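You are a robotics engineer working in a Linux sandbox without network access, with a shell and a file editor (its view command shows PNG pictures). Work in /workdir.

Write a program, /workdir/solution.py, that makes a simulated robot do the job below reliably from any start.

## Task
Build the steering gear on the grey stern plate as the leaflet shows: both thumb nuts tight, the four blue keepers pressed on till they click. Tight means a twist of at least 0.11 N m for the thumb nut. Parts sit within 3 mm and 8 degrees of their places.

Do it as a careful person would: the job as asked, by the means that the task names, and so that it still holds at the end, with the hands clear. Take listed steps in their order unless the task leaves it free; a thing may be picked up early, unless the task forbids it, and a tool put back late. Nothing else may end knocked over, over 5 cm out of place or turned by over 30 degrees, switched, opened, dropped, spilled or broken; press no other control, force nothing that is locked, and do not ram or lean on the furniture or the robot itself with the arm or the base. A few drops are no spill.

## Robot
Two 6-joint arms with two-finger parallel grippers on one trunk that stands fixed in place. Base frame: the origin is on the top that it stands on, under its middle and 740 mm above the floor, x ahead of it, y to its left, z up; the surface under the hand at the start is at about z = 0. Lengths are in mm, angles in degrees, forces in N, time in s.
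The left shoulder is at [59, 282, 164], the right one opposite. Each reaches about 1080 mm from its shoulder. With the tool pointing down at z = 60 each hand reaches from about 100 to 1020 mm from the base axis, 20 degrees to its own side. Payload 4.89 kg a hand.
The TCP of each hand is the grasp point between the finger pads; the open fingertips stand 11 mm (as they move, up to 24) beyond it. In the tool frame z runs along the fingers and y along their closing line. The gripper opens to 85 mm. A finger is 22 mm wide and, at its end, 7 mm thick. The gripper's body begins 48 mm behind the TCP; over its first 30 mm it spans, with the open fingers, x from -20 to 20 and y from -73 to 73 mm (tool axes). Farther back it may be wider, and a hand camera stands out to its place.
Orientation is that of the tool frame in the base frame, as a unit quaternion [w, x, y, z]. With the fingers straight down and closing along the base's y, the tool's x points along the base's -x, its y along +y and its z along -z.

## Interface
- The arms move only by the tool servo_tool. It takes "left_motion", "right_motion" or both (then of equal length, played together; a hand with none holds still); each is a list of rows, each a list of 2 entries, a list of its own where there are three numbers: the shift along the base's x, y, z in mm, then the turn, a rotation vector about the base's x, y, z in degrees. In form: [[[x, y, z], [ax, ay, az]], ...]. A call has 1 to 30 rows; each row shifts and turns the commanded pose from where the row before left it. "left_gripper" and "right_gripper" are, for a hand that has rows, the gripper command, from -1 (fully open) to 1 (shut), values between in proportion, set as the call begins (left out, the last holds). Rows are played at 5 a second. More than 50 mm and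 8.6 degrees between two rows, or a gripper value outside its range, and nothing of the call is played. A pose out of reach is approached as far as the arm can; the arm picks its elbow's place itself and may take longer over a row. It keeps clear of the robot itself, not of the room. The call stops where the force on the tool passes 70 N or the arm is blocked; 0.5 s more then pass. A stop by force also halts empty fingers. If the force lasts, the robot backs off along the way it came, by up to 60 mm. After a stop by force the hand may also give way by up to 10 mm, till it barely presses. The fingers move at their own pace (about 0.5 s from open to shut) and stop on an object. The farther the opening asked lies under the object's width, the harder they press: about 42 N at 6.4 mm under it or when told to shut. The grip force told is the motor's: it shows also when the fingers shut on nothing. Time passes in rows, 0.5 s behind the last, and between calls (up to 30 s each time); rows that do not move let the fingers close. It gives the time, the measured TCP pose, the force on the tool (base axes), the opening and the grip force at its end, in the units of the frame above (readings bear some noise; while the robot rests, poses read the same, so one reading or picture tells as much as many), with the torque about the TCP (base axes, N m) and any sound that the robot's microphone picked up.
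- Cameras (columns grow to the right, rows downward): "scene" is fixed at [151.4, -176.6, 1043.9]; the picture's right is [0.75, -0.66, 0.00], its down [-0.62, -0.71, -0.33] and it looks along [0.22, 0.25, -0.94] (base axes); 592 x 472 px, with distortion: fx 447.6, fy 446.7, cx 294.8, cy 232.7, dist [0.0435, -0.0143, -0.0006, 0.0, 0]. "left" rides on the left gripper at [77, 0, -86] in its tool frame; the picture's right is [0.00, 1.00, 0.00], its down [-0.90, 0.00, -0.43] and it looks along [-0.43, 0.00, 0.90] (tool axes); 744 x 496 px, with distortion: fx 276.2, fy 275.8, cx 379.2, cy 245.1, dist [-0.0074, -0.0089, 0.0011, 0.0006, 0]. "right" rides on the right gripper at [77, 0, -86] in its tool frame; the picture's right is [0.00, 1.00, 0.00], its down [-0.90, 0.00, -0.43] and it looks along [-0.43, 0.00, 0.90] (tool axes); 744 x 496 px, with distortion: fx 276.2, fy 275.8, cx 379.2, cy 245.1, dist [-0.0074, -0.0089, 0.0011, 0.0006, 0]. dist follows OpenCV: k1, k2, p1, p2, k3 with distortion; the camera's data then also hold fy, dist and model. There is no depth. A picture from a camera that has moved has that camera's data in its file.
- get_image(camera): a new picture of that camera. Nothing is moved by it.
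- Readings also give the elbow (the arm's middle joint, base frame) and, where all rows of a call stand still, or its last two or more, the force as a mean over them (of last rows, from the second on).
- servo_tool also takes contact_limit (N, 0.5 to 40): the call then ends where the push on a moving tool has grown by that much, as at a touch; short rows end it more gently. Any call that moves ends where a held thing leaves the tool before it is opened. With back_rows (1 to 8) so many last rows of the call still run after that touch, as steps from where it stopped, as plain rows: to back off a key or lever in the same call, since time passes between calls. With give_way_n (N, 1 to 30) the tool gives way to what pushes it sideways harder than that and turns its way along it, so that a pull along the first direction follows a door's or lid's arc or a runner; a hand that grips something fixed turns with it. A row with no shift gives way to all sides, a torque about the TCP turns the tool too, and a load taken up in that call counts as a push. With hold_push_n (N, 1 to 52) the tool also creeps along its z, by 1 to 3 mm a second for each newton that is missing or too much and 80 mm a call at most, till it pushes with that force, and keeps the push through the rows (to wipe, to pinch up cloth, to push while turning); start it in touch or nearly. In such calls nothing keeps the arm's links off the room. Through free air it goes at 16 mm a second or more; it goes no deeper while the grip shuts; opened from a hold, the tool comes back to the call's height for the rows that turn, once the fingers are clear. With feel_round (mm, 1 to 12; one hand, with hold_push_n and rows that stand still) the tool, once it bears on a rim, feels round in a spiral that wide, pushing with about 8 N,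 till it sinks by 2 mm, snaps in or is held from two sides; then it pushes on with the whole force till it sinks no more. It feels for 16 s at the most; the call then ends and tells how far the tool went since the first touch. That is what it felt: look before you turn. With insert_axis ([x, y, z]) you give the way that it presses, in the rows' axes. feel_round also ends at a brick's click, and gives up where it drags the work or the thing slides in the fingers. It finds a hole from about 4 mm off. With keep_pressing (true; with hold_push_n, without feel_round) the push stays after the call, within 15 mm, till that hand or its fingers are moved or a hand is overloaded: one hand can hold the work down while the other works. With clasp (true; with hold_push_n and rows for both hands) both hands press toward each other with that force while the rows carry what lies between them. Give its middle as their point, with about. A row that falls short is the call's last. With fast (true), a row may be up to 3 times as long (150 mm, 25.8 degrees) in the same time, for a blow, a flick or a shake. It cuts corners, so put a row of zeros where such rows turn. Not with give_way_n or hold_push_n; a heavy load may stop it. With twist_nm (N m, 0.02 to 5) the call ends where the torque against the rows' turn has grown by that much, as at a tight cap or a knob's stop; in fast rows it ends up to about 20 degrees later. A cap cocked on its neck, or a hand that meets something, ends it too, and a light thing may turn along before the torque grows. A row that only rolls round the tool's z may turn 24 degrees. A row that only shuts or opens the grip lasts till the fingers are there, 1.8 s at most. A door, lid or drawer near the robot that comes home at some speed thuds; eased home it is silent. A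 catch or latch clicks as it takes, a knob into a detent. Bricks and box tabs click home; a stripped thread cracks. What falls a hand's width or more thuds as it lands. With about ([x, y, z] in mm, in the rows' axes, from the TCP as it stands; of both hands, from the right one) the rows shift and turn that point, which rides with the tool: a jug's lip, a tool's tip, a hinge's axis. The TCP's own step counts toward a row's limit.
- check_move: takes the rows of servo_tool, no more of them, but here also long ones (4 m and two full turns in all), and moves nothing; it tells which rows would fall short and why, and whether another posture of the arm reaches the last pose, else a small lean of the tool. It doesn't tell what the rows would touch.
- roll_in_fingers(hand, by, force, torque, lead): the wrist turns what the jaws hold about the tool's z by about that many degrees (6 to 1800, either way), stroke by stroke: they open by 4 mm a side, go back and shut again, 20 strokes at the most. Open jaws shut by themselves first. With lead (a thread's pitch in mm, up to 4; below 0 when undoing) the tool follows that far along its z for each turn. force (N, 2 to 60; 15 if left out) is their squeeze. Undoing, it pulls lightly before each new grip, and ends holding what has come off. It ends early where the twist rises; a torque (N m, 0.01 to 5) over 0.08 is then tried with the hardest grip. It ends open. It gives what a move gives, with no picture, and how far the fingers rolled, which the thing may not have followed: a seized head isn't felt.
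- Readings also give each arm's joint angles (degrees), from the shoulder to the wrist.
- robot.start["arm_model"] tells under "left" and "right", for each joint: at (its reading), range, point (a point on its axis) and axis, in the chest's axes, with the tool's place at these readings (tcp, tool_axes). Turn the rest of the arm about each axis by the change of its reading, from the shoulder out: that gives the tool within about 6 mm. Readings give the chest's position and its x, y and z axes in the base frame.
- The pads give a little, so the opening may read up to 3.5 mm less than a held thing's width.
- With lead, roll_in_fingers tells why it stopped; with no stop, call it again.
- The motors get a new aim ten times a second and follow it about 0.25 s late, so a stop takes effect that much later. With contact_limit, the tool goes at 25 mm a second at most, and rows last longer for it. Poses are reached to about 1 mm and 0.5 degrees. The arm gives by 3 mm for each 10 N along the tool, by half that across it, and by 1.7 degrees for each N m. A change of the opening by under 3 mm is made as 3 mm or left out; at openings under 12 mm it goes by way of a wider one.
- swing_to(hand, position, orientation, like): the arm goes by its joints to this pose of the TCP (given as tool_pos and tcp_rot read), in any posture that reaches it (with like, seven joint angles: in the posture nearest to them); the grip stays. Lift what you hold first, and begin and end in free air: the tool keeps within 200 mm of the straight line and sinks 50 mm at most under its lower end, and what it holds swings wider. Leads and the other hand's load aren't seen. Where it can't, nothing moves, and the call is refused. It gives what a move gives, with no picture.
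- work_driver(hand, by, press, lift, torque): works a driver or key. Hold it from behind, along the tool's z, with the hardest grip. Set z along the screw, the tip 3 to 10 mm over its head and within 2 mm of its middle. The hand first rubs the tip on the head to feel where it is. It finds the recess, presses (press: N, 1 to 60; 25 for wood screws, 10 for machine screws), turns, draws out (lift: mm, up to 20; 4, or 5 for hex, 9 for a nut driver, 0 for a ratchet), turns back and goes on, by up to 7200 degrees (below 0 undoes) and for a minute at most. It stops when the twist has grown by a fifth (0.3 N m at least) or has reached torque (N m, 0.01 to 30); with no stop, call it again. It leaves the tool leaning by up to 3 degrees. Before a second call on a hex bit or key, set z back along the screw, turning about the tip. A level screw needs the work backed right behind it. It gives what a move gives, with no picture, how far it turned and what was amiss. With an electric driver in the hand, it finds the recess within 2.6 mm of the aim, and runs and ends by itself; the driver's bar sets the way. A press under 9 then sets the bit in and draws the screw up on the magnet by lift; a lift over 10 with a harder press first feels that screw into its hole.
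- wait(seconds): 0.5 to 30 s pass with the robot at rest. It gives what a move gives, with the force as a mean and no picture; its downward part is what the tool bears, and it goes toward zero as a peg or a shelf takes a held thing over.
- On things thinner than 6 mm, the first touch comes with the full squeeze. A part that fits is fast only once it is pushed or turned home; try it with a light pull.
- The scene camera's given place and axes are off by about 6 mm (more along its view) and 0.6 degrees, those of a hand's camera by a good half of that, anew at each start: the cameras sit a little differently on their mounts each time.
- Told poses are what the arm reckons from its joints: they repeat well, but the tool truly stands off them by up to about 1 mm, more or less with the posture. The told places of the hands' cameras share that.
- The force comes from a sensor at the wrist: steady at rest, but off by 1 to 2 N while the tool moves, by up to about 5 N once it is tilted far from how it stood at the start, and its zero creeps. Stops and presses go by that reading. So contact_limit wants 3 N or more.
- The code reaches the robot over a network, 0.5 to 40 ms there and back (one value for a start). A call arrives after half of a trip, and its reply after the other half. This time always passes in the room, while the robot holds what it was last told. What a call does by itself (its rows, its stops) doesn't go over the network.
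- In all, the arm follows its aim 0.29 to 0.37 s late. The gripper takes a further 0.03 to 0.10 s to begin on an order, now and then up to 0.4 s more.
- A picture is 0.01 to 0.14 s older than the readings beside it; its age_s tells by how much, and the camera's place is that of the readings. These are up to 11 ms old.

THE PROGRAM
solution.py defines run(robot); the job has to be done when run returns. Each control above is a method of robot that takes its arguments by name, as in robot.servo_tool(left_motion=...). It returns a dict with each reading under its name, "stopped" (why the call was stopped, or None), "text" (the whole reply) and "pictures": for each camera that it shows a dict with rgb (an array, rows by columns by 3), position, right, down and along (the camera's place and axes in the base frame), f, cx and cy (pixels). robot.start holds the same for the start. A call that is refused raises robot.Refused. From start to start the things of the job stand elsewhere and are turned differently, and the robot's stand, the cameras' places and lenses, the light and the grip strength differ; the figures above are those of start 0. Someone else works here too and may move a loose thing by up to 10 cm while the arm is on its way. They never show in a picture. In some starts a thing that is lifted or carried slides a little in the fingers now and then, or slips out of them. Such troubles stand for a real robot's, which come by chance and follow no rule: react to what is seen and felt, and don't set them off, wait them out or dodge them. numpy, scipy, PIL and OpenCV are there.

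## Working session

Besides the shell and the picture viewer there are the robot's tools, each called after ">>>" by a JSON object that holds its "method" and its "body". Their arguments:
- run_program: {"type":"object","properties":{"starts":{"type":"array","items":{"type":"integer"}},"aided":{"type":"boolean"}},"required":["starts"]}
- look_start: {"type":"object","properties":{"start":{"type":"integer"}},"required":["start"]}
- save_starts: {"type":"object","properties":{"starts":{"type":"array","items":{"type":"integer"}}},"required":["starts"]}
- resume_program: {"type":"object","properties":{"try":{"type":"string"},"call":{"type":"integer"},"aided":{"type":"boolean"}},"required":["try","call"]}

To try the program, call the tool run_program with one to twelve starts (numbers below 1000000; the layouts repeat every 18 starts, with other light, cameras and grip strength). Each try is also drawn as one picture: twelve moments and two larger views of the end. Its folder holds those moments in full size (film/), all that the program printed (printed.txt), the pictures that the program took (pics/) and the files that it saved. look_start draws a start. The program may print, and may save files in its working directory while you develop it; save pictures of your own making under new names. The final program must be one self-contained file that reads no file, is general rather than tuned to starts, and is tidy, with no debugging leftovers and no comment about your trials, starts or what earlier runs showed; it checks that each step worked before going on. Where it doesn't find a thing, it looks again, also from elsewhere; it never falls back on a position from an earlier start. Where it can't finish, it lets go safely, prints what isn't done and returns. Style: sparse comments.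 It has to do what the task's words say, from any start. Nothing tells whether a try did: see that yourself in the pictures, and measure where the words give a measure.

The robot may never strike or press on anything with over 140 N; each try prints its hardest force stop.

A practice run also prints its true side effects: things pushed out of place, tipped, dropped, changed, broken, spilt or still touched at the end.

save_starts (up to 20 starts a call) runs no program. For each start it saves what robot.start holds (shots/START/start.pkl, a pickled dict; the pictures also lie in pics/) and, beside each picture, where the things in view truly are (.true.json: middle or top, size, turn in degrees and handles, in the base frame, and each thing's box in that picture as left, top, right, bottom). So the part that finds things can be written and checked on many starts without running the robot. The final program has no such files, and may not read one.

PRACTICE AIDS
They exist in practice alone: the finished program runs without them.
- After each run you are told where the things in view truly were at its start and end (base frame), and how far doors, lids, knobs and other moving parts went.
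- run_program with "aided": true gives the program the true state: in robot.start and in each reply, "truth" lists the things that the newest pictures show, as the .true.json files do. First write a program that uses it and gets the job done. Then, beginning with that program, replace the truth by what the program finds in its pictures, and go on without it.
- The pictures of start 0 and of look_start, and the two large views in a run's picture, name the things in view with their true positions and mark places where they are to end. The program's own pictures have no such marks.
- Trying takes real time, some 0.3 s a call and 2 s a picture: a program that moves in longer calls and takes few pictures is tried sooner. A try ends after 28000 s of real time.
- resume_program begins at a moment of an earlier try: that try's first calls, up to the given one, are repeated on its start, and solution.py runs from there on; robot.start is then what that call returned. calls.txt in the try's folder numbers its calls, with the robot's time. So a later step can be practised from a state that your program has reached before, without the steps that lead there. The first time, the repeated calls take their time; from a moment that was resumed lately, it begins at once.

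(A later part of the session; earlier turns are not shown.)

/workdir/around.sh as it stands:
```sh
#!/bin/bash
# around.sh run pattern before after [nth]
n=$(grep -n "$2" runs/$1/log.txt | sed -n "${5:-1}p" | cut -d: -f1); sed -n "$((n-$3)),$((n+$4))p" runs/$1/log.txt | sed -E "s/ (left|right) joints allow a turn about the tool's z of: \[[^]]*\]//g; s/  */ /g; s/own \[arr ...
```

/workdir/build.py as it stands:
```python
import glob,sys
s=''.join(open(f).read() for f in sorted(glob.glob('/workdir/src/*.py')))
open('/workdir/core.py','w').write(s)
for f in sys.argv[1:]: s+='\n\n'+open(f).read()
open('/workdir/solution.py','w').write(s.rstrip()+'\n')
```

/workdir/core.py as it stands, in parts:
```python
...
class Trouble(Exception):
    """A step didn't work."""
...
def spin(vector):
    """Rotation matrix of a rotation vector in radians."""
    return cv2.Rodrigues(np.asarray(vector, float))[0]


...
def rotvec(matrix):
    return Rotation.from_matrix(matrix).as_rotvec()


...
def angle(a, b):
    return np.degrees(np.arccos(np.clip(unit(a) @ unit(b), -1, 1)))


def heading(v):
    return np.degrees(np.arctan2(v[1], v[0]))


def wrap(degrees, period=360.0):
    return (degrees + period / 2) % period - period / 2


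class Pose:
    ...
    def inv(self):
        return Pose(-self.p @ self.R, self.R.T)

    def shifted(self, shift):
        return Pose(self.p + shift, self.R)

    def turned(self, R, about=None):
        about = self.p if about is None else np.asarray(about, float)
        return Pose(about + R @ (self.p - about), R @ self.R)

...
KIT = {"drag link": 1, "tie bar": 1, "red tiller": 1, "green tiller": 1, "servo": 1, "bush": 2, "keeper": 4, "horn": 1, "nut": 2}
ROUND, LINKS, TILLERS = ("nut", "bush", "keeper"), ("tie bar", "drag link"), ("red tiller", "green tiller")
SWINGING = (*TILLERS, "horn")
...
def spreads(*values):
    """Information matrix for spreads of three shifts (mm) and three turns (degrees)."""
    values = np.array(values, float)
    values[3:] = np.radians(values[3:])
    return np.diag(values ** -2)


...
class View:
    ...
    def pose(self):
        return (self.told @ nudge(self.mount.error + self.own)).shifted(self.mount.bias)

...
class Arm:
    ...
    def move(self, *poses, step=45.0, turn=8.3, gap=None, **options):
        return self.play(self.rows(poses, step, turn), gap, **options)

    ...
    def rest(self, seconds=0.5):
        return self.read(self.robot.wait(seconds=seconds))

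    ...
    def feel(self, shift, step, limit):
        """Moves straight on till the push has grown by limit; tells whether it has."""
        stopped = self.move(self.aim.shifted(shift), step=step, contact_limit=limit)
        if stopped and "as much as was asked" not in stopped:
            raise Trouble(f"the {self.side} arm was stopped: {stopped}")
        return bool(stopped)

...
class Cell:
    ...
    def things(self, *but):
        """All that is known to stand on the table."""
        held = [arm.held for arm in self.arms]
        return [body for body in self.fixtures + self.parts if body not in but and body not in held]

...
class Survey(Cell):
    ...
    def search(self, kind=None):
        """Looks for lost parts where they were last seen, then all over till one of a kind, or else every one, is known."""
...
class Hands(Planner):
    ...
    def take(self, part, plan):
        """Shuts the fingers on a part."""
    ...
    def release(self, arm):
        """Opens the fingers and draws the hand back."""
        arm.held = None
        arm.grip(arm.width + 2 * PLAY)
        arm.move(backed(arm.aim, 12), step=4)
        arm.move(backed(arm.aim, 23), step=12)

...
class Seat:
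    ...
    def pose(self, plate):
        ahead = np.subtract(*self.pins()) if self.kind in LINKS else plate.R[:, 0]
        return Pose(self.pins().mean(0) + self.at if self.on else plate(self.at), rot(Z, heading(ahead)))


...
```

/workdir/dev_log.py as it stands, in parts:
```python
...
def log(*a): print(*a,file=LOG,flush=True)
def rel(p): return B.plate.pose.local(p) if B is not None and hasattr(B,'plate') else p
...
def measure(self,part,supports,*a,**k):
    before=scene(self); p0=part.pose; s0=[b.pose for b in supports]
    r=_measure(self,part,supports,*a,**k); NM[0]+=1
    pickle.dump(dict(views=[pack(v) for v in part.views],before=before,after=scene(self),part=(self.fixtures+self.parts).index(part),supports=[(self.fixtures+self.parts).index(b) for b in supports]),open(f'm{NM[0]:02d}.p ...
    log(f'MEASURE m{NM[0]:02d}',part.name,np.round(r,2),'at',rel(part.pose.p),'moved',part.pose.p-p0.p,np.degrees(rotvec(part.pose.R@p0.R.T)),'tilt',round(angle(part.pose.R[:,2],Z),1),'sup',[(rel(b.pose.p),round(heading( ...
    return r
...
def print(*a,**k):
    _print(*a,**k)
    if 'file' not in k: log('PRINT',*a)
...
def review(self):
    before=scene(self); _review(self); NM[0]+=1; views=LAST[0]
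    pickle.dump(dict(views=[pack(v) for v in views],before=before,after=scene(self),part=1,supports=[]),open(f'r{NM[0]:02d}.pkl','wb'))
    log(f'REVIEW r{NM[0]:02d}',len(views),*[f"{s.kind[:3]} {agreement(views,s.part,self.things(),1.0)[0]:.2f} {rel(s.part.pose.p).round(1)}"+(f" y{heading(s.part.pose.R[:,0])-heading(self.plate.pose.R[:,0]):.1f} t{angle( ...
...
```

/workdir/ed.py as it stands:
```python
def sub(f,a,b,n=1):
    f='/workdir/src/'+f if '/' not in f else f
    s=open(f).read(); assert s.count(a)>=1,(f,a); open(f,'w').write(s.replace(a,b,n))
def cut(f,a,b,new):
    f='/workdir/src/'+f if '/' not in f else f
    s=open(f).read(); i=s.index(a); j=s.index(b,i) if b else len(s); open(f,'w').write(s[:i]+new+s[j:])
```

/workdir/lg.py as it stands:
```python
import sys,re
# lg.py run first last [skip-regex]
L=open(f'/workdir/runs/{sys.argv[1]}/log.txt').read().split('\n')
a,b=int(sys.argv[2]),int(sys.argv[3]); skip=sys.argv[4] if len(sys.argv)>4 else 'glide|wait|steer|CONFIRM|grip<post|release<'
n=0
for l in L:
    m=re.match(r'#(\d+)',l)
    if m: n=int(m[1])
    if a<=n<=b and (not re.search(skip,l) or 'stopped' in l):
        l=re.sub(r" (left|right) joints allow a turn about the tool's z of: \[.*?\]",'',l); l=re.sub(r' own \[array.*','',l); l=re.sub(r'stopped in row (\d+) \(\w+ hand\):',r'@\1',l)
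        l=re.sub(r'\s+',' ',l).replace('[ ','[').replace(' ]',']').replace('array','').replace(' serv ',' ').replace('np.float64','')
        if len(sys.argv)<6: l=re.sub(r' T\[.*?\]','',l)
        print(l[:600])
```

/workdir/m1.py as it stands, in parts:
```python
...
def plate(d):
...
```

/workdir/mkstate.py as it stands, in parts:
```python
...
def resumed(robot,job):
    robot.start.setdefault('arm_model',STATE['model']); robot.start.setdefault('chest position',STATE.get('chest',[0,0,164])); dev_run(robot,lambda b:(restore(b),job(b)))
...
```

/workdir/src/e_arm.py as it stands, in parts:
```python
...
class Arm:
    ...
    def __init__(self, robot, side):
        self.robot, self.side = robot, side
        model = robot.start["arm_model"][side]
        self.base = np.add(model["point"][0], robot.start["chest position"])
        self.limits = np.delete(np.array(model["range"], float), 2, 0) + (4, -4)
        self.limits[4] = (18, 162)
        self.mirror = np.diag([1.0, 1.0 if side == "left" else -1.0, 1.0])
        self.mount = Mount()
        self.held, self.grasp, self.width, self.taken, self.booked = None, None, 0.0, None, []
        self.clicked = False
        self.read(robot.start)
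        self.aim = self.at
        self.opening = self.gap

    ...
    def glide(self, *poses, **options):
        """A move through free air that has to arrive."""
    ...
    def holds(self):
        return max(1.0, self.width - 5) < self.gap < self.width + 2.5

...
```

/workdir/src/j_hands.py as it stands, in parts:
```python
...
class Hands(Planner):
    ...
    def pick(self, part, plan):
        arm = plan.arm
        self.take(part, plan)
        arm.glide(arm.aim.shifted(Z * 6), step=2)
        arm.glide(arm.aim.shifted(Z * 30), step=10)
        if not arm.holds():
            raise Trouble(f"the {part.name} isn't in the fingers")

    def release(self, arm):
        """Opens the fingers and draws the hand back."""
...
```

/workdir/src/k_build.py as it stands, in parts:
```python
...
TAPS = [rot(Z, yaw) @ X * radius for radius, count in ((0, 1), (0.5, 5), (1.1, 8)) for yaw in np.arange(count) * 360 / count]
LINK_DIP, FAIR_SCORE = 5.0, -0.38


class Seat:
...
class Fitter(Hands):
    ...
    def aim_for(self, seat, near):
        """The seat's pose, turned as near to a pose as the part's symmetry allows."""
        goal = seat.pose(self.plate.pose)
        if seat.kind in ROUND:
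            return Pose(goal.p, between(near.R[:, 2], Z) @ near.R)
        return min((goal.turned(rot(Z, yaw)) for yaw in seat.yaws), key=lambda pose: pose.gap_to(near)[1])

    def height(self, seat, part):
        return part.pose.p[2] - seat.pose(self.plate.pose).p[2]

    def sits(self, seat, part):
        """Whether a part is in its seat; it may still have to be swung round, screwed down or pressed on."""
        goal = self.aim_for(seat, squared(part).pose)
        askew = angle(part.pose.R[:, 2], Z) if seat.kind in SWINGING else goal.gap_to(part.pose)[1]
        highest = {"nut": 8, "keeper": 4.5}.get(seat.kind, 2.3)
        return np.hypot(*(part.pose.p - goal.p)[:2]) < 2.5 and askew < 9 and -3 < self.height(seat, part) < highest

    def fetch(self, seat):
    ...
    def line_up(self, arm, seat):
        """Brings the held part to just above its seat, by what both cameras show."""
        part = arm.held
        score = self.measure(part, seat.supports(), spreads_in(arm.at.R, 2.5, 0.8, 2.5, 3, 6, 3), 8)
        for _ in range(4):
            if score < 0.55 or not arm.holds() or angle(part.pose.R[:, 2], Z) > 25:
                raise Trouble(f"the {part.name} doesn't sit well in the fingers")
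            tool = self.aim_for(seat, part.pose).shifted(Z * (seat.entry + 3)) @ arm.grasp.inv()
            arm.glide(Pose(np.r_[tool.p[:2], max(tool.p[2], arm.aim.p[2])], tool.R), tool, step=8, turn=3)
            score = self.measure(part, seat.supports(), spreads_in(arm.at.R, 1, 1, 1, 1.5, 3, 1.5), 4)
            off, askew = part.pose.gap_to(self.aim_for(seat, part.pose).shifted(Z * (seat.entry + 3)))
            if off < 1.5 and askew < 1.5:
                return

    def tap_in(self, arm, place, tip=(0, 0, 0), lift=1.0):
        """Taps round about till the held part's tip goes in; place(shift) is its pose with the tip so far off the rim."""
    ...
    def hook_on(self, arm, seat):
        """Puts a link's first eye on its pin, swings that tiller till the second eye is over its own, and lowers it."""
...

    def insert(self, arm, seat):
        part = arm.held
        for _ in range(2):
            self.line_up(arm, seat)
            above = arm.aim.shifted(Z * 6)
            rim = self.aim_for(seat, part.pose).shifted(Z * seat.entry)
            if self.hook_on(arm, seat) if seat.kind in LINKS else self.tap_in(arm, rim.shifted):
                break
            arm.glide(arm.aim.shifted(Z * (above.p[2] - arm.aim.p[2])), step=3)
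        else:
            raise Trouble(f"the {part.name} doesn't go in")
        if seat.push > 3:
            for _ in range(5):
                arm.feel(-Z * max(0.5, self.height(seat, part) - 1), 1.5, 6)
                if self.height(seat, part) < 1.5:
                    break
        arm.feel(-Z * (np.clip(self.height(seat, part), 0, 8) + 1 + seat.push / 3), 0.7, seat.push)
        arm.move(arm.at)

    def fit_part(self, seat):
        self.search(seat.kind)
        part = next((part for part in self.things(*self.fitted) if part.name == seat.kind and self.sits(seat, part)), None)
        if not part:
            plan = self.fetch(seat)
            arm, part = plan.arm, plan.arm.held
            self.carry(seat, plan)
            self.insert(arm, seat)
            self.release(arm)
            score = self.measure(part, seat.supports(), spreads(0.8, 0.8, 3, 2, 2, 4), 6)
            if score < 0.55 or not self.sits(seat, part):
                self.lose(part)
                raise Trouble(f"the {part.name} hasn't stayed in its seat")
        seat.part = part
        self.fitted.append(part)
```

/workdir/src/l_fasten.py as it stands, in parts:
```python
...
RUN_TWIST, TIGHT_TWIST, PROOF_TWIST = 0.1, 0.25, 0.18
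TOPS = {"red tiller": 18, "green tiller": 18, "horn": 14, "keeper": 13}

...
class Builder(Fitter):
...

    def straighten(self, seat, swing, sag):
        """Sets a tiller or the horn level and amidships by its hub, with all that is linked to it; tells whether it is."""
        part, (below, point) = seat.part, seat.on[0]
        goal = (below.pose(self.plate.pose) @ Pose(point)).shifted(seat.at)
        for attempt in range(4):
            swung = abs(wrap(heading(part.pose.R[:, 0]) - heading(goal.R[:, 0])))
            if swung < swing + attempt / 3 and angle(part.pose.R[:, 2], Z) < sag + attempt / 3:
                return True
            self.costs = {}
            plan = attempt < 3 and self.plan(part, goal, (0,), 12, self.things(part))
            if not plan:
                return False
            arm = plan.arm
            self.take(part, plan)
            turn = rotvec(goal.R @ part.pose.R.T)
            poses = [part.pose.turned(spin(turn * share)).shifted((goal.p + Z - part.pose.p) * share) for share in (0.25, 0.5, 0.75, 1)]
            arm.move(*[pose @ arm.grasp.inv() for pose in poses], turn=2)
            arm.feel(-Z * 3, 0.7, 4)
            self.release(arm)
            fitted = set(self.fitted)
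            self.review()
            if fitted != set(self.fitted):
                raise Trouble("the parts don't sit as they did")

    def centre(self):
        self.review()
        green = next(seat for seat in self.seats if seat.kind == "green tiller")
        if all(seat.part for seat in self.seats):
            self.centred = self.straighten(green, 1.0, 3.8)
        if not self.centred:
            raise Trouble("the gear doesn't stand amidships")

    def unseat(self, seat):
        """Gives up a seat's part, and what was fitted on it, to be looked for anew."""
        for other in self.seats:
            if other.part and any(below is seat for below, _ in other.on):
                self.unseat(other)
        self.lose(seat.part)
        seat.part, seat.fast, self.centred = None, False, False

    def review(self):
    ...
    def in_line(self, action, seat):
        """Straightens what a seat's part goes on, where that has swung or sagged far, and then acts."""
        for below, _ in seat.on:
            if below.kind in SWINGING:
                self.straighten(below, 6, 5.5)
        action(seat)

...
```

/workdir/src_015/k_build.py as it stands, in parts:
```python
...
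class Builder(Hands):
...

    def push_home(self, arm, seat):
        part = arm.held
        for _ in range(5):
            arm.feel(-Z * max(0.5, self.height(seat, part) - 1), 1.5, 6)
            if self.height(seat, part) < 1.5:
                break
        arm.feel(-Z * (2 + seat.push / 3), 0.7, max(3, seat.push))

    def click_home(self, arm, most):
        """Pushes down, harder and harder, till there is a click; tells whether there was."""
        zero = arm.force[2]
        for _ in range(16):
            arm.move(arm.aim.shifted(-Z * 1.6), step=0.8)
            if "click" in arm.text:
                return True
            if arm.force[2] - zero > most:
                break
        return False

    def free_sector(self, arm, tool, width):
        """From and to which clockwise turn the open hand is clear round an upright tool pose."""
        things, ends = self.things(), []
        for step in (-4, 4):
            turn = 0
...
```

```bash
cd /workdir; python3 mkstate.py 023_start36 1404; cat > dev3.py <<'EOF'
_grasps=grasps; WANT=[None]
def grasps(kind):
    t=_grasps(kind)
    return t if WANT[0] is None else [g for g in t if abs(g[0][:,1]@WANT[0])>0.95 and g[1]==16]
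def trial(b,shift,closing,down,look=True):
    seat=next(s for s in b.seats if s.kind=='green tiller')
    part,(below,point)=seat.part,seat.on[0]
    goal=(below.pose(b.plate.pose)@Pose(point)).shifted(seat.at)
    b.costs={}; WANT[0]=closing
    plan=b.plan(part,goal,(0,),12,b.things(part))
    if not plan: log('TRIAL noplan',closing); return
    arm=plan.arm; b.take(part,plan)
    goal=goal.shifted(goal.R[:,0]*shift)
    turn=rotvec(goal.R@part.pose.R.T)
    poses=[part.pose.turned(spin(turn*share)).shifted((goal.p+Z-part.pose.p)*share) for share in (0.25,0.5,0.75,1)]
    arm.move(*[pose@arm.grasp.inv() for pose in poses],turn=2); arm.rest(); f1=arm.force
    arm.feel(-Z*3,0.7,down); arm.rest(); f2=arm.force
    arm.move(arm.at)
    b.release(arm)
    if look:
        b.review()
        log('TRIAL',shift,closing,down,arm.side,f1,f2,'->',rel(part.pose.p),round(angle(part.pose.R[:,2],Z),1),'keeper',rel(b.seats[-2].part.pose.p))
    else: b.measure(part,[],spreads(1,1,1,3,3,3),5)
def job(b):
    b.review()
    for shift,closing,down in [(1.8,X,4),(1.8,Y,4),(1.2,X,4),(2.4,Y,4),(2.4,X,4),(1.2,Y,4)]:
        trial(b,shift,closing,down)
        if closing is X and shift>1.5:
            for _ in range(3): b.arms[0].rest(30)
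            b.review(); part=b.seats[6].part; log('TRIAL later',rel(part.pose.p),round(angle(part.pose.R[:,2],Z),1))
        trial(b,-1.5,closing,4)
def run(robot): resumed(robot,job)
EOF
python3 build.py dev_log.py dev_state.py dev3.py
```

```text
(no output)
```

>>> {"method": "resume_program", "body": {"try": "023_start36", "call": 1404}}

```text
start 36: the program ran to its end; ended at 2833 s after 549 calls; force stops 0; side effects: none; picture: runs/024_start36/film.png
truly, at the start (base frame, mm): steering servo middle [166.0, -225.0, 32.0], turned -92.0 degrees; rudder bush middle [454.0, -3.0, 14.0], turned 112.0 degrees; rudder bush middle [394.0, -25.0, 14.0], turned 23.0 degrees; red tiller middle [352.0, 324.0, 7.0], turned 81.0 degrees; green tiller middle [476.0, -219.0, 7.0], turned 0.0 degrees; servo horn middle [534.0, -123.0, 10.0], turned 177.0 degrees; tie bar middle [505.0, 70.0, 14.0], turned -90.0 degrees; drag link middle [454.0, 76.0, 14.0], turned -91.0 degrees; thumb nut middle [145.0, 294.0, 11.0], turned -40.0 degrees; thumb nut middle [486.0, -61.0, 11.0], turned 154.0 degrees; link keeper middle [210.0, 134.0, 7.0], turned -88.0 degrees; link keeper middle [465.0, 224.0, 7.0], turned -77.0 degrees; link keeper middle [374.0, -244.0, 7.0], turned 174.0 degrees; link keeper middle [436.0, 175.0, 7.0], turned -3.0 degrees; leaflet middle [667.0, 31.0, 133.0], turned -89.0 degrees; fore deck middle [535.0, 441.0, 9.0], turned -90.0 degrees
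truly, at the end (base frame, mm): steering servo middle [270.0, 110.0, 45.0], turned -90.0 degrees; rudder bush middle [370.0, 120.0, 50.0], turned 90.0 degrees; rudder bush middle [370.0, 20.0, 51.0], turned 0.0 degrees; red tiller middle [350.0, 120.0, 57.0], turned -89.0 degrees; green tiller middle [335.0, 20.0, 55.0], turned -91.0 degrees; servo horn middle [285.0, 96.0, 74.0], turned -90.0 degrees; tie bar middle [329.0, 70.0, 70.0], turned -91.0 degrees; drag link middle [299.0, 58.0, 69.0], turned -91.0 degrees; thumb nut middle [270.0, 151.0, 63.0], turned -110.0 degrees; thumb nut middle [270.0, 69.0, 63.0], turned 166.0 degrees; link keeper middle [300.0, 95.0, 81.0], turned -114.0 degrees; link keeper middle [329.0, 119.0, 80.0], turned -105.0 degrees; link keeper middle [297.0, 20.0, 76.0], turned -138.0 degrees; link keeper middle [327.0, 19.0, 78.0], turned -38.0 degrees; leaflet middle [667.0, 31.0, 133.0], turned -89.0 degrees; wheelhouse roof middle [280.0, 390.0, 12.0], turned -90.0 degrees
Not done: the linkage isn't centred
calls 549 time 2832.5 cpu 64
```

```bash
cd /workdir; grep "^TRIAL" runs/024_start36/log.txt | sed 's/  */ /g'; python3 lg.py 024_start36 0 120 'wait|CONFIRM|follow|REVIEW|glide' x | cut -c1-170 | head -40
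```

```text
TRIAL 1.8 [1. 0. 0.] 4 right [-0.6 -1.4 0.7] [ 0.6 -1. 2.1] -> [ 0.36 -49.84 63.34] 0.6 keeper [-69.59 -50.79 72.85]
TRIAL later [ 0.4 -49.88 63.57] 0.6
TRIAL -1.5 [1. 0. 0.] 4 right [ 1.7 -0.5 0.8] [ 3.8 -0.1 3.8] -> [ -1.83 -50.9 64.05] 5.0 keeper [-72.26 -50.89 69.18]
TRIAL 1.8 [0. 1. 0.] 4 left [-4.1 2.4 0.8] [-4.4 2.5 2.6] -> [ 0.05 -50.73 63.73] 1.0 keeper [-69.88 -50.71 72.84]
TRIAL -1.5 [0. 1. 0.] 4 left [ 2.2 1.6 -0.3] [1.9 1.7 2.3] -> [ -1.64 -51.44 64.16] 4.9 keeper [-72.05 -50.18 69.22]
TRIAL 1.2 [1. 0. 0.] 4 right [0.8 0.1 1.6] [ 0.5 -0.3 3.7] -> [ -0.33 -50.47 64.01] 2.5 keeper [-70.67 -51.6 71.42]
TRIAL -1.5 [1. 0. 0.] 4 right [ 3.3 -0.9 0.6] [ 3.6 -1. 1.8] -> [ -1.82 -50.4 64.16] 4.8 keeper [-72.43 -50.55 69.36]
TRIAL 2.4 [0. 1. 0.] 4 left [-6.5 2.7 0. ] [-5.2 1.2 0.4] -> [ 0.09 -50.69 63.69] 1.2 keeper [-70.09 -50.44 72.8 ]
TRIAL -1.5 [0. 1. 0.] 4 left [ 3.4 2.1 -0.3] [2. 4.2 0.7] -> [ -1.57 -51.38 64.13] 5.1 keeper [-72.08 -49.7 69.37]
TRIAL 2.4 [1. 0. 0.] 4 right [-2.5 -1.4 1.3] [-2.9 -1.4 1.8] -> [ 0.14 -50.07 63.54] 0.9 keeper [-69.94 -51.18 72.61]
TRIAL later [ 0.24 -50.08 63.77] 1.2
TRIAL -1.5 [1. 0. 0.] 4 right [1.5 0.8 0.9] [-0.2 0. 1.5] -> [ -1.48 -50.33 64.01] 2.6 keeper [-71.94 -51.01 71.3 ]
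TRIAL 1.2 [0. 1. 0.] 4 left [-4. 1.9 0.4] [-4.2 2.8 1.9] -> [ -0.45 -50.74 63.85] 2.6 keeper [-70.94 -50.47 71.24]
TRIAL -1.5 [0. 1. 0.] 4 left [1.6 2.4 0.6] [-0.3 0.4 0.7] -> [ -1.65 -51.09 64.19] 4.7 keeper [-72.2 -50.03 69.53]
#22 1960s r grip<take p[-250.63 -118.85 420.66] F[1.5 0.6 0.4] T[-0.05 0.15 0.05] g24.8/0.1 
#34 1976s r feel<take p[-3.8 -51.67 97.77] F[1.3 -0.1 1.2] T[0. 0.15 0.04] g24.8/0.1 
#35 1978s r feel<take p[-3.01 -51.86 93.47] F[1. -0.2 1.1] T[0.02 0.11 0.03] g24.8/0.0 
#36 1979s r grip<take p[-3.11 -51.86 93.57] F[0.8 -0.2 2.2] T[0. 0.14 0.03] g16.1/37.5 
#37 1980s r trial<job p[1.6 -49.77 95.86] F[-0.6 -1.7 0.2] T[0.12 0.07 0.02] g16.1/37.5 
#39 1983s r feel<trial p[1.49 -50.06 92.76] F[0.6 -0.9 1.9] T[0.1 0.1 0.02] g16.1/38.3 
#41 1985s r trial<job p[1.49 -50.06 92.76] F[0.9 -0.7 1.9] T[0.06 0.12 0.02] g16.1/37.8 
#42 1986s r grip<release p[1.59 -50.06 92.76] F[1. -0.8 1.6] T[0.09 0.1 0.03] g25.7/0.1 
#43 1987s r release<trial p[1.62 -49.99 105.26] F[0.6 -1.4 0.3] T[0.19 0.05 0.02] g25.7/0.0 
#44 1988s r release<trial p[1.57 -50.16 127.86] F[0.4 -0.5 1.4] T[0.04 0.04 0.] g25.7/0.2 
TRIAL 1.8 [1. 0. 0.] 4 right [-0.6 -1.4 0.7] [0.6 -1. 2.1] -> [0.36 -49.84 63.34] 0.6 keeper [-69.59 -50.79 72.85]
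TRIAL later [0.4 -49.88 63.57] 0.6
#86 2134s r grip<take p[36.85 -220.1 339.91] F[0.7 0. 1.8] T[-0.01 0.08 0.03] g25.7/0.1 
#98 2147s r feel<take p[0.4 -50.27 96.76] F[0.4 0.1 0.5] T[-0.03 0.03 0.04] g25.7/0.0 
#99 2148s r feel<take p[0.49 -50.16 92.56] F[0.9 -0.2 0.9] T[0.02 0.11 0.03] g25.7/0.0 
#100 2149s r grip<take p[0.49 -50.16 92.86] F[0.9 -0.3 2.4] T[0. 0.08 0.03] g16.1/37.7 
#101 2151s r trial<job p[-0.6 -50.16 95.07] F[2.4 -0.5 1.2] T[0.09 0.13 0.02] g16.1/38.2 
#103 2153s r feel<trial p[-0.91 -50.26 92.77] F[3.9 -0.6 3.7] T[0.2 0.09 0.04] g16.1/37.9 
#105 2155s r trial<job p[-0.91 -50.26 92.87] F[2.1 -0.5 2.] T[0.12 0.17 0.03] g16.1/37.3 
#106 2156s r grip<release p[-1.01 -50.26 92.77] F[1.6 -0.2 1.5] T[0.01 0.19 0.04] g24.5/0.0 
#107 2158s r release<trial p[-0.68 -50.19 105.07] F[0.6 -0.3 0.6] T[0.02 0.06 0.02] g24.5/0.0 
#108 2158s r release<trial p[-0.92 -50.56 128.17] F[1.2 0.4 1.4] T[-0.07 0.14 0.02] g24.5/0.0 
```

```bash
cd /workdir
W=215 ./around.sh 023_start40 "hasn't stayed" 17 1 | grep -v "wait "; echo;  W=215 ./around.sh 023_start42 "hasn't stayed" 17 1 | grep -v "wait "; echo; W=215 ./around.sh 023_start41 "hasn't stayed" 17 1 | grep -v "wait "
```

```text
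MEASURE m82 keeper 0.74 at [-71.7 -51.83 81.91] moved [ 0.19 -0.27 -0.13] [ 1.71 1.77 -0.31] tilt 2.6 sup [(([ -0.96, -50.14, 64.04]), np.float64(1.3))] 
#1040 1491s l glide<line_up p[-75.24 -52.42 107.29] F[-0.5 0.8 0.6] g9.6/16.3 
MEASURE m83 keeper 0.73 at [-72.73 -51.42 81.46] moved [-0.36 0.2 -0.31] [ 0.06 0.03 -0. ] tilt 0.1 sup [(([ -1.02, -50.16, 64.02]), np.float64(1.4))] 
#1045 1495s l glide<steer p[-74.54 -53.12 106.29] F[-0.7 0.5 0.9] g9.6/17.4 
#1046 1497s l glide<steer p[-74.75 -52.22 106.19] F[-0.2 0.4 0.5] g9.6/16.5 
#1047 1499s l feel<tap_in p[-74.76 -52.01 101.69] F[-1. 0.2 2.9] g9.6/17.0 
#1048 1500s l feel<insert p[-74.76 -52.01 101.59] F[-0.3 0.2 1.4] g9.6/16.9 @ 3 (left hand): TOUCH
#1049 1501s l insert<fit_part p[-74.76 -52.01 101.59] F[-0.1 0.3 0.9] g9.6/16.9 
#1050 1502s l grip<release p[-74.76 -52.01 101.49] F[-0.5 0.5 0.5] g22.8/0.0 
#1051 1503s l release<fit_part p[-73.13 -50.53 113.39] F[-0.4 0.4 0.3] g22.8/0.1 
#1052 1504s l release<fit_part p[-70.57 -48.36 136.38] F[-0.2 0.5 0.3] g22.8/0.0 
MEASURE m84 keeper 0.46 at [-67.92 -47.91 72.46] moved [ 4.35 3.08 -3.39] [9.97 6.57 4.27] tilt 12.0 sup [(([ -0.9 , -50.08, 64.3 ]), np.float64(1.0))] 
PRINT Trouble while trying to fit the keeper: the keeper hasn't stayed in its seat

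#905 1228s r glide<steer p[-40.26 -50.81 107.93] F[ 0.4 -0.2 0.2] g13.3/42.1 
#906 1230s r feel<tap_in p[-40.27 -51.02 104.03] F[ 0.2 -0.2 3.2] g13.3/41.8 
#907 1231s r tap_in<insert p[-40.27 -51.02 105.03] F[ 0.4 -0.4 0.3] g13.3/42.2 
#908 1233s r glide<steer p[-40.96 -50.62 107.43] F[ 0.5 -0.1 0.2] g13.3/41.8 
#909 1235s r glide<steer p[-40.96 -51.42 107.54] F[ 0.3 -0.2 0. ] g13.3/42.0 
#910 1237s r feel<tap_in p[-40.67 -51.42 103.83] F[-0.2 -0.5 3.7] g13.3/41.4 
#911 1238s r tap_in<insert p[-40.57 -51.42 104.83] F[ 0.3 -0.4 0.4] g13.3/41.6 
#912 1240s r glide<steer p[-41.06 -51.62 107.74] F[ 0.2 -0.2 0.1] g13.3/42.0 
#913 1242s r feel<tap_in p[-41.17 -51.52 103.74] F[ 0.4 -0.3 3.2] g13.3/41.7 
#914 1243s r feel<insert p[-40.77 -51.12 103.73] F[ 0.6 -0.6 2.5] g13.3/41.8 @ 4 (right hand): TOUCH
#915 1244s r insert<fit_part p[-40.87 -51.12 103.83] F[ 0.4 -0.4 2.5] g13.3/41.6 
#916 1245s r grip<release p[-40.58 -51.22 102.93] F[ 0.2 -0.5 0.2] g23.0/0.2 
#917 1247s r release<fit_part p[-40.84 -51.22 115.03] F[ 0.1 -0.3 -0.9] g23.0/0.1 
#918 1248s r release<fit_part p[-40.46 -52.51 138.13] F[ 0.3 -0.5 -0.4] g23.0/0.1 
MEASURE m72 keeper 0.56 at [-45.01 -51.26 74.95] moved [-2. -1.35 -2.44] [-10.62 -8.44 -0.03] tilt 13.7 sup [(([ -2.66, -49.78, 64.38]), np.float64(-2.0))] 
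PRINT Trouble while trying to fit the keeper: the keeper hasn't stayed in its seat

MEASURE m25 bush 0.83 at [ 1.28 -51.56 68.56] moved [ 0.78 -1.46 1.53] [-0.45 -0.32 0.02] tilt 0.8 sup [] 
#437 659s r glide<line_up p[ 0.17 -48.66 99.63] F[-0.4 1.3 0. ] g18.9/35.1 
MEASURE m26 bush 0.83 at [ 0.2 -49.58 56.37] moved [-0.23 0.19 -0.28] [1.11 0. 0.01] tilt 1.2 sup [] 
#442 663s r glide<steer p[ -0.43 -48.46 98.93] F[0. 0.8 0.8] g18.9/34.9 
#443 665s r glide<steer p[ 0.06 -47.76 98.53] F[-1. 0.3 0.2] g18.9/34.5 
#444 667s r feel<tap_in p[ -0.25 -47.64 93.33] F[-1.2 1.2 -0.5] g18.9/35.2 
#445 670s r feel<insert p[ -0.29 -47.5 79.93] F[0.4 0.5 0.7] g18.9/34.5 
#446 672s r feel<insert p[ -0.1 -47.69 78.83] F[0.2 0.7 1.6] g18.9/34.3 @ 9 (right hand): TOUCH
#447 673s r insert<fit_part p[ -0.1 -47.69 78.83] F[0.2 0.9 1.1] g18.9/34.8 
#448 674s r grip<release p[ -0.2 -47.69 78.83] F[0. 0.8 0.8] g28.1/0.1 
#449 675s r release<fit_part p[ -0.26 -47.63 90.73] F[-0.4 0.1 -0.4] g28.1/0.0 
#450 676s r release<fit_part p[ 0.41 -47.81 114.23] F[-0.6 0.2 0.5] g28.1/0.0 
MEASURE m27 bush 0.84 at [ -1.33 -47.07 35.69] moved [-1.31 2.32 0.27] [ 4.75 3.1 -0.44] tilt 5.8 sup [] 
PRINT Trouble while trying to fit the bush: the bush hasn't stayed in its seat
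```

```bash
cd /workdir; W=215 ./around.sh 023_start40 "hasn't stayed" 42 17 | grep -v "wait \|follow" | head -14; W=420 ./around.sh 023_start40 "hasn't stayed" 0 30 | grep "^[A-Z]"; echo; W=420 ./around.sh 023_start42 "hasn't stayed" 0 50 | grep "^[A-Z]"; W=215 ./around.sh 023_start42 "hasn't stayed" 32 0 | grep "MEAS\|PICK"; echo; W=420 ./around.sh 023_start41 "hasn't stayed" 0 22 | grep "^[A-Z]"; cat sm.py
```

```text
#1007 1456s l glide<take p[-246.55 -141.01 59.37] F[-0.1 0.4 0.7] g22.8/0.1 
CONFIRM *keep 0.93/89 d1.0
#1010 1458s l glide<take p[-246.87 -141. 53.97] F[-0.2 0.1 1.3] g22.8/0.0 
#1011 1460s l feel<take p[-247.14 -140.46 31.67] F[-0.5 0.5 1.1] g22.8/0.0 
#1012 1461s l feel<take p[-247.25 -140.35 27.28] F[0. 0.2 1.2] g22.8/0.0 
#1013 1462s l grip<take p[-247.25 -140.35 27.18] F[-0.1 0.2 1.4] g13.5/20.6 
#1014 1463s l glide<pick p[-246.93 -140.36 33.47] F[-0.3 0.3 0.8] g13.5/21.2 
#1015 1464s l glide<pick p[-246.94 -140.62 63.77] F[-0.4 0.4 0.4] g13.5/20.6 
#1018 1469s r grip<post_watcher p[ 66.94 -685.9 339.66] F[1.1 0.6 0.4] g21.1/0.1 
MEASURE m79 keeper 0.75 at [-66.66 -49.05 98.89] moved [5.51 2.42 5.54] [ 8.97 -5.15 0.16] tilt 10.4 sup [(([ -1.28, -50.41, 65.29]), np.float64(1.1))] 
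#1025 1480s l glide<line_up p[-76.06 -50.72 104.2 ] F[-0.3 -0.1 0.9] g9.6/16.4 
MEASURE m80 keeper 0.71 at [-73.16 -50.49 81.43] moved [-0.6 1.31 -0.46] [-0.31 -0.24 0.05] tilt 0.4 sup [(([ -0.84, -50.23, 64.35]), np.float64(1.2))] 
#1030 1483s l glide<line_up p[-74.75 -51.82 104.39] F[-0.6 0.6 0.6] g9.6/16.3 
MEASURE m81 keeper 0.79 at [-71.18 -51.88 79.05] moved [ 0.66 -0.38 -2.56] [-4.25 -3.45 1.15] tilt 5.4 sup [(([ -0.81, -50.18, 64.12]), np.float64(1.3))] 
PRINT Trouble while trying to fit the keeper: the keeper hasn't stayed in its seat
STEP fit the keeper call 1062 t 1515.6 cpu 176
REVIEW r85 4 ser 0.79 [-99.8 39.8 12.1] nut 0.78 [-100.3 -1.1 51.9] nut 0.74 [-100.1 81.2 51.5] bus 0.79 [ 0. 50.3 34.6] bus 0.73 [ -0.7 -49.9 36.7] red 0.79 [-0.6 49.8 63.5] y-0.2 t0.8 gre 0.81 [ -1.3 -50. 64.2] y1.0 t4.1 hor 0.77 [-99.9 25.9 64.3] y-1.4 t2.9 tie 0.76 [-41.3 -0.3 67.7] dra 0.88 [-70.4 -13.1 66.8] kee 0.91 [-40.1 50. 74.8] kee 0.88 [-41.9 -51.1 73.4]
STEP fit the keeper call 1083 t 1544.9 cpu 180
FIND 4 {'keeper': 2} [('keep', 0.91, ([-212., -100., 7.]), 177), ('keep', 0.49, ([-119., 36., 54.]), 81)]

PRINT Trouble while trying to fit the keeper: the keeper hasn't stayed in its seat
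STEP fit the keeper call 928 t 1258.7 cpu 139
REVIEW r73 4 ser 0.85 [-100.3 40.4 12. ] nut 0.83 [-100. -0.9 51.8] nut 0.80 [-99.9 81.2 51.9] bus 0.83 [-0.2 49.3 36.7] bus 0.80 [ -1.2 -50.2 36.2] red 0.88 [ 0. 49.3 63.8] y-1.6 t0.8 gre 0.83 [ -2.4 -50.2 64.3] y-2.1 t6.8 hor 0.87 [-100.1 26.1 64.1] y2.1 t2.2 tie 0.89 [-41.5 0.8 67.2] dra 0.92 [-71.4 -10.2 65.5] kee 0.90 [-39.7 50.5 74.7]
STEP fit the keeper call 947 t 1284.3 cpu 143
CONFIRM
CONFIRM
REVIEW r76 4 ser 0.84 [-100.4 40.5 12. ] nut 0.85 [-100. -0.9 51.8] nut 0.81 [-99.9 81.1 51.9] bus 0.83 [-0.2 49.3 36.7] bus 0.82 [ -1.2 -50.3 36.1] red 0.89 [-0.1 49.5 63.7] y-1.4 t0.6 gre 0.78 [ -2.6 -50.5 64. ] y-0.2 t4.6 hor 0.87 [-100.3 26.1 64.2] y0.7 t3.0 tie 0.89 [-41.5 0.2 67.2] dra 0.93 [-71.1 -11.7 65.4] kee 0.89 [-39.8 50.6 74.7]
MEASURE m70 keeper 0.88 at [-44.47 -49.82 95.49] moved [-1.87 -0.07 1.5 ] [-2. -0.63 0.04] tilt 2.1 sup [(([ -1.35, -50.08, 64.06]), np.float64(-0.7))] 
MEASURE m71 keeper 0.87 at [-42.43 -49.62 82.59] moved [-0.14 0.07 0.05] [-0.2 -0.01 0.01] tilt 0.2 sup [(([ -1.34, -50.07, 63.98]), np.float64(-0.7))] 
MEASURE m72 keeper 0.56 at [-45.01 -51.26 74.95] moved [-2. -1.35 -2.44] [-10.62 -8.44 -0.03] tilt 13.7 sup [(([ -2.66, -49.78, 64.38]), np.float64(-2.0))] 

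PRINT Trouble while trying to fit the bush: the bush hasn't stayed in its seat
STEP fit the bush call 460 t 687.4 cpu 93
REVIEW r28 4 ser 0.81 [-100.4 40.2 12.2] nut 0.82 [-100. -1. 52.1] nut 0.79 [-99.8 81.1 52.1] bus 0.80 [ 0.3 50.2 35.4] bus 0.84 [ 0. -49.2 36. ]
STEP fit the red tiller call 479 t 713.7 cpu 96
PICK red tiller at [-118.4 -126.9 7.99] right lean 10/10 score 0.43 tip [-30.66 -1.41 2.2 ] to [-161.58 -310.21 10.34] cpu 100
# sm.py run half name... : overlay sheet of recorded measurements
from dv import *
import sys
ims=[]; half=float(sys.argv[2]); size=400 if len(sys.argv)<7 else 330
for n in sys.argv[3:]:
    raw=n.endswith('r'); run=sys.argv[1]
    if ':' in n: run,n=n.split(':')
    vs,B,part,sup,_=rec(run,n.rstrip('r'))
    near=[b for b in B if b.name not in('leaflet','trunk','stands','rack') and b.distance(part.middle[None])[0]<half*1.5]
    ims+=[show(v,part.middle-Z*half*0.25,half,[] if raw else near,size=size,label=n+v.side[0]) for v in vs]
sheet(ims,4,'v/a.png')
```

```bash
cd /workdir; for k in 1 2; do W=175 ./around.sh 023_start44 "hasn't clicked" 52 0 $k | grep -v "wait \|follow\|grip<" | tail -27; echo; done
```

```text
#1146 1582s r glide<press_on p[ 2.58 -55.1 111.83] F[ 0.2 0.2 -0.3] g0.0/17.5 
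#1147 1584s l glide<press_on p[-49.73 -47.04 116.23] F[1. 0.4 0.2] g0.0/17.8 
#1149 1587s r feel<press_on p[ 3.37 -54.19 108.53] F[-0.9 0.1 0.1] g0.0/18.0 @ 8 (right hand): TOUCH
#1150 1589s r bear<press_on p[ 3.87 -54.18 108.03] F[2.6 1.2 6.2] g0.0/12.1 
#1151 1590s r bear<press_on p[ 5.07 -53.78 107.63] F[ 0.2 -5.4 22.8] g0.0/12.1 
#1152 1591s r bear<press_on p[ 5.27 -53.88 107.53] F[-2.1 -2.6 28.6] g0.0/12.2 
#1153 1592s l press_on<in_line p[-49.64 -47.04 114.23] F[ 0.9 1. -1. ] g0.0/17.8 
#1155 1594s l press_on<in_line p[-49.54 -47.04 113.53] F[0.9 1.1 1.6] g0.0/17.3 
#1157 1596s l press_on<in_line p[-49.84 -46.94 113.13] F[0.3 1.2 3.6] g0.0/17.8 
#1159 1598s l press_on<in_line p[-50.24 -46.74 112.33] F[-0.4 1.5 4.8] g0.0/17.3 
#1161 1600s l press_on<in_line p[-50.14 -46.44 111.83] F[-1.7 1.8 6.8] g0.0/13.4 
#1163 1602s l press_on<in_line p[-51.05 -46.44 111.13] F[-1.5 1.5 8.3] g0.0/18.2 
#1165 1604s l press_on<in_line p[-50.65 -46.44 110.53] F[-2.5 1.7 10.8] g0.0/12.4 
#1167 1606s l press_on<in_line p[-51.55 -46.74 109.93] F[-1.6 2. 10.7] g0.0/17.7 
#1169 1608s l press_on<in_line p[-51.45 -46.74 109.13] F[-2.4 1.8 12.4] g0.0/11.4 
#1171 1610s l press_on<in_line p[-52.15 -46.24 108.64] F[-2.6 1.7 14. ] g0.0/12.2 
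#1173 1612s l press_on<in_line p[-52.75 -46.74 107.74] F[-1.5 1.7 15. ] g0.0/17.7 
#1175 1614s l press_on<in_line p[-53.05 -46.74 107.44] F[-1.8 1.9 17.8] g0.0/18.0 
#1177 1616s l press_on<in_line p[-53.15 -46.34 107.24] F[-2.7 0.5 20.2] g0.0/11.8 
#1179 1618s l press_on<in_line p[-54.25 -46.75 106.74] F[-5.4 2. 21.6] g0.0/18.0 
#1181 1620s l press_on<in_line p[-55.95 -47.35 105.74] F[-6.2 0.6 22.1] g0.0/17.2 
#1183 1625s l press_on<in_line p[-49.04 -47.04 114.63] F[ 0.9 1.2 -1.3] g0.0/17.8 
#1184 1626s l press_on<in_line p[-69.14 -30.69 151.89] F[ 1.7 0.7 -0.9] g0.0/18.6 
#1185 1628s r press_on<in_line p[ 2.78 -54.6 112.43] F[-1.1 0.8 -1. ] g0.0/17.5 
#1186 1630s r press_on<in_line p[ 15.64 -77.11 149.47] F[-0.5 0.9 -1.1] g0.0/18.0 
MEASURE m95 keeper 0.94 at [-43.21 -50.44 71.96] moved [ 0.73 -0.29 0.22] [0.11 0.55 0.34] tilt 7.0 sup [(([ -2.08, -50.64, 65.2 ]), np.float64(-0.5))] 
PRINT Trouble while trying to press the keeper on: the keeper hasn't clicked on

MEASURE m105 keeper 0.95 at [-73.48 -50.33 67.93] moved [0.12 0.02 0.52] [-0.07 -0.03 -0.16] tilt 8.1 sup [(([ -2.44, -50.38, 65.3 ]), np.float64(-0.1))] 
#1345 1836s r glide<press_on p[ -1.85 -46.82 112.26] F[-1.5 0. 0.1] g0.0/17.6 
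#1346 1838s l glide<press_on p[-78.74 -47.06 111.48] F[ 1. 1.9 -0.9] g0.0/17.8 
#1348 1841s r feel<press_on p[ -2.16 -46.51 108.86] F[-0.2 0.5 1.6] g0.0/17.9 @ 9 (right hand): TOUCH
#1349 1842s r bear<press_on p[ -0.86 -46.6 108.15] F[1.4 0.7 5.6] g0.0/12.5 
#1350 1843s r bear<press_on p[ -0.06 -46.1 107.55] F[-0.8 -4.7 23.3] g0.0/12.4 
#1351 1844s r bear<press_on p[ 0.14 -46.4 107.35] F[-1.3 -1.7 30.8] g0.0/11.6 
#1352 1845s l press_on<in_line p[-78.74 -47.26 111.88] F[1.1 2.4 4.1] g0.0/12.1 
#1354 1847s l press_on<in_line p[-79.04 -47.26 110.98] F[0.6 2.2 4.7] g0.0/12.1 
#1356 1849s l press_on<in_line p[-79.45 -47.06 110.08] F[0.5 2.1 5.2] g0.0/12.3 
#1358 1851s l press_on<in_line p[-79.75 -47.46 109.18] F[0.1 1.9 6.7] g0.0/12.1 
#1360 1853s l press_on<in_line p[-79.45 -47.15 108.18] F[-1.3 1.9 7.6] g0.0/12.5 
#1362 1855s l press_on<in_line p[-79.85 -47.45 107.28] F[-0.4 1.9 7.9] g0.0/12.0 
#1364 1857s l press_on<in_line p[-80.25 -47.85 106.08] F[-0.4 1.7 9.7] g0.0/12.0 
#1366 1859s l press_on<in_line p[-80.15 -47.15 105.58] F[-1.3 0.7 11.5] g0.0/11.9 
#1368 1861s l press_on<in_line p[-80.75 -47.55 104.78] F[-0.9 1.2 11.5] g0.0/12.1 
#1370 1863s l press_on<in_line p[-81.05 -47.75 104.38] F[-1. 2. 12.6] g0.0/12.1 
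#1372 1865s l press_on<in_line p[-81.86 -47.35 103.48] F[-1.1 0.9 14.4] g0.0/11.9 
#1374 1867s l press_on<in_line p[-81.85 -47.85 102.98] F[-0.5 2.4 14.7] g0.0/12.2 
#1376 1869s l press_on<in_line p[-81.56 -47.95 101.98] F[ 0.7 0.7 17.5] g0.0/12.5 
#1378 1871s l press_on<in_line p[-81.76 -47.95 101.78] F[ 0.8 0.6 17.9] g0.0/12.2 
#1380 1876s l press_on<in_line p[-79.04 -47.36 112.28] F[2.2 1.7 0.3] g0.0/17.8 
#1381 1877s l press_on<in_line p[-99.05 -30.61 148.54] F[ 1.7 1.5 -1.3] g0.0/17.7 
#1382 1880s r press_on<in_line p[ -1.95 -46.91 111.86] F[ 0.3 0.7 -0.6] g0.0/17.8 
#1383 1881s r press_on<in_line p[ 3.76 -57.07 155.73] F[-0.8 0.2 -2.1] g0.0/18.0 
MEASURE m106 keeper 0.92 at [-72.4 -50.58 67.37] moved [ 1.08 -0.26 -0.56] [1.46 0.95 3.51] tilt 7.4 sup [(([ -2.28, -50.58, 65.21]), np.float64(-0.5))] 
PRINT Trouble while trying to press the keeper on: the keeper hasn't clicked on
```

```bash
cd /workdir; cat > /tmp/e3.py <<'EOF'
import sys; sys.path.insert(0,'/workdir')
from ed import *
cut('l_fasten.py','    def straighten(self','    def unseat(self','''    def straighten(self, seat, swing, sag):
        """Sets a tiller or the horn level and amidships by its hub, with all that is linked to it; tells whether it is.

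        A tiller only stays level with its stock against the far side of the bush.
        """
        part, (below, point) = seat.part, seat.on[0]
        goal = (below.pose(self.plate.pose) @ Pose(point)).shifted(seat.at)
        goal = goal @ Pose(X * TILLER_PLAY * (seat.kind in TILLERS))
        for attempt in range(4):
            swung = abs(wrap(heading(part.pose.R[:, 0]) - heading(goal.R[:, 0])))
            if swung < swing + attempt / 3 and angle(part.pose.R[:, 2], Z) < sag + attempt / 2:
                return True
            self.costs = {}
            plan = attempt < 3 and self.plan(part, goal, (0,), 12, self.things(part))
            if not plan:
                return False
            arm = plan.arm
            self.take(part, plan)
            turn, shift = rotvec(goal.R @ part.pose.R.T), goal.p + Z - part.pose.p
            poses = [part.pose.turned(spin(turn * share)).shifted(shift * share) for share in (0.25, 0.5, 0.75, 1)]
            arm.move(*[pose @ arm.grasp.inv() for pose in poses], turn=2)
            arm.feel(-Z * 3, 0.7, 4)
            arm.move(arm.at)
            self.release(arm)
            fitted = set(self.fitted)
            self.review()
            if fitted != set(self.fitted):
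                raise Trouble("the parts don't sit as they did")

    def centre(self):
        self.review()
        if all(seat.part for seat in self.seats):
            red, green, horn = [seat for seat in self.seats if seat.kind in SWINGING]
            for seat, swing, sag in ((green, 1.0, 2.0), (red, 2.2, 2.8), (horn, 3.0, 5.0)):
                self.straighten(seat, swing, sag)
            self.centred = self.straighten(green, 1.4, 2.4)
        if not self.centred:
            raise Trouble("the gear doesn't stand amidships")

''')
sub('l_fasten.py','self.straighten(below, 6, 5.5)','self.straighten(below, 6, 4.2 if action == self.press_on else 5.5)')
sub('l_fasten.py','TOPS = {','TILLER_PLAY = 2.2\nTOPS = {')
cut('k_build.py','    def insert(self, arm, seat):','    def fit_part(self','''    def push_home(self, arm, seat):
        """Lowers the held part till it bears; tells whether it has gone all the way."""
        part = arm.held
        for _ in range(5 if seat.push > 3 else 0):
            arm.feel(-Z * max(0.5, self.height(seat, part) - 1), 1.5, 6)
            if self.height(seat, part) < 1.5:
                break
        arm.feel(-Z * (np.clip(self.height(seat, part), 0, 8) + 1 + seat.push / 3), 0.7, seat.push)
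        arm.move(arm.at)
        return self.height(seat, part) < HIGHEST[seat.kind] + (1 if seat.push > 3 else -0.5)

    def insert(self, arm, seat):
        for _ in range(3):
            self.line_up(arm, seat)
            above = arm.aim.p[2] + 6
            rim = self.aim_for(seat, arm.held.pose).shifted(Z * seat.entry)
            entered = self.hook_on(arm, seat) if seat.kind in LINKS else self.tap_in(arm, rim.shifted)
            if entered and self.push_home(arm, seat):
                return
            arm.glide(arm.aim.shifted(Z * (above - arm.aim.p[2])), step=3, contact_limit=15)
        raise Trouble(f"the {arm.held.name} doesn't go in")

''')
sub('k_build.py','''        highest = {"nut": 8, "keeper": 4.5}.get(seat.kind, 2.3)
        return np.hypot(*(part.pose.p - goal.p)[:2]) < 2.5 and askew < 9 and -3 < self.height(seat, part) < highest
''','''        aside = part.pose.p - goal.p if seat.kind in SWINGING else part.middle - goal(part.shape.middle)
        return np.hypot(*aside[:2]) < 2.5 and askew < 9 and -3 < self.height(seat, part) < HIGHEST[seat.kind]
''')
sub('k_build.py','LINK_DIP, FAIR_SCORE = 5.0, -0.38\n','LINK_DIP, FAIR_SCORE = 5.0, -0.38\nHIGHEST = dict.fromkeys(KIT, 2.3) | {"nut": 8.0, "keeper": 4.5}\n')
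sub('k_build.py','''        for _ in range(4):
            if score < 0.55 or not arm.holds() or angle(part.pose.R[:, 2], Z) > 25:''','''        for _ in range(4):
            if score < 0.55 or abs(arm.gap - arm.pinch) > 2.2 or angle(part.pose.R[:, 2], Z) > 25:''')
sub('j_hands.py','''            raise Trouble(f"the {part.name} isn't in the fingers")
''','''            raise Trouble(f"the {part.name} isn't in the fingers")
        arm.pinch = arm.gap
''')
sub('e_arm.py','self.held, self.grasp, self.width, self.taken, self.booked = None, None, 0.0, None, []\n        self.clicked = False','self.held = self.grasp = self.taken = None\n        self.width, self.pinch, self.booked, self.clicked = 0.0, 0.0, [], False')
EOF
python3 /tmp/e3.py; python3 build.py; python3 --version; python3 - <<'EOF'
# heights at the end of the pushes, from logs: gap change between pick and insertion
import re,glob
for f in sorted(glob.glob('/workdir/runs/02[23]_*/log.txt')):
    g0=None; out=[]
    for l in open(f):
        if l.startswith('PICK'): name=l.split(' at ')[0][5:]; g0=None
        m=re.search(r' g([\d.]+)/',l)
        if 'glide<pick' in l: g0=float(m[1])
        if 'glide<line_up' in l and g0 and abs(float(m[1])-g0)>0.8: out.append((name,g0,float(m[1])))
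    if out: print(f[14:26],sorted(set(out)))
EOF
```

```text
Python 3.13.15
022_start15/ [('nut', 21.6, 20.8)]
023_start40/ [('keeper', 13.5, 9.6)]
```

```bash
cd /workdir; python3 - <<'EOF'
import re,glob,collections
import numpy as np
D=collections.defaultdict(list)
for f in sorted(glob.glob('/workdir/runs/02[123]_*/log.txt')):
    rel=False
    for l in open(f):
        if l.startswith('PICK'): goal=float(l.split(' to [')[1].split(']')[0].split()[2])
        if 'release<fit_part' in l: rel=True
        if l.startswith('MEASURE') and rel:
            rel=False; m=re.match(r'MEASURE m\d+ (.*) [\d.]+ at \[(.*?)\] moved \[(.*?)\]',l)
            z=float(m[2].split()[2]); dz=float(m[3].split()[2]); D[m[1]].append((z-dz-goal,z-goal))
for k,v in D.items():
    v=np.array(v); print(k,len(v),'hand',np.percentile(v[:,0],[0,10,50,90,97,100]).round(1),'seen',np.percentile(v[:,1],[0,10,50,90,100]).round(1))
EOF
```

```text
servo 25 hand [0.2 0.3 0.6 0.8 1.1 1.3] seen [0.3 0.4 0.5 0.6 0.8]
nut 50 hand [4.4 4.6 4.8 5.2 5.3 5.7] seen [3.9 4.  4.3 4.5 4.6]
bush 49 hand [-1.1 -0.1  0.5  0.8  0.9  1.2] seen [-0.3 -0.1  0.1  0.3  0.5]
red tiller 25 hand [-0.4 -0.3  0.3  0.8  1.2  1.3] seen [-0.8 -0.5 -0.1  0.3  0.6]
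green tiller 25 hand [-0.6 -0.4 -0.   0.5  0.7  0.7] seen [-0.6 -0.3  0.   0.3  1.2]
horn 25 hand [-0.8 -0.6 -0.1  0.4  0.5  0.6] seen [-0.7 -0.6 -0.1  0.3  0.6]
tie bar 25 hand [-0.9 -0.4  0.1  0.7  0.7  0.7] seen [-0.   0.1  0.3  0.7  1.2]
drag link 25 hand [-1.4 -0.9 -0.5  0.   0.3  0.4] seen [-0.6 -0.5  0.2  0.7  0.9]
keeper 101 hand [-2.4  0.1  1.2  3.9  5.9  7.1] seen [-2.1  0.7  1.4  2.   3.9]
```

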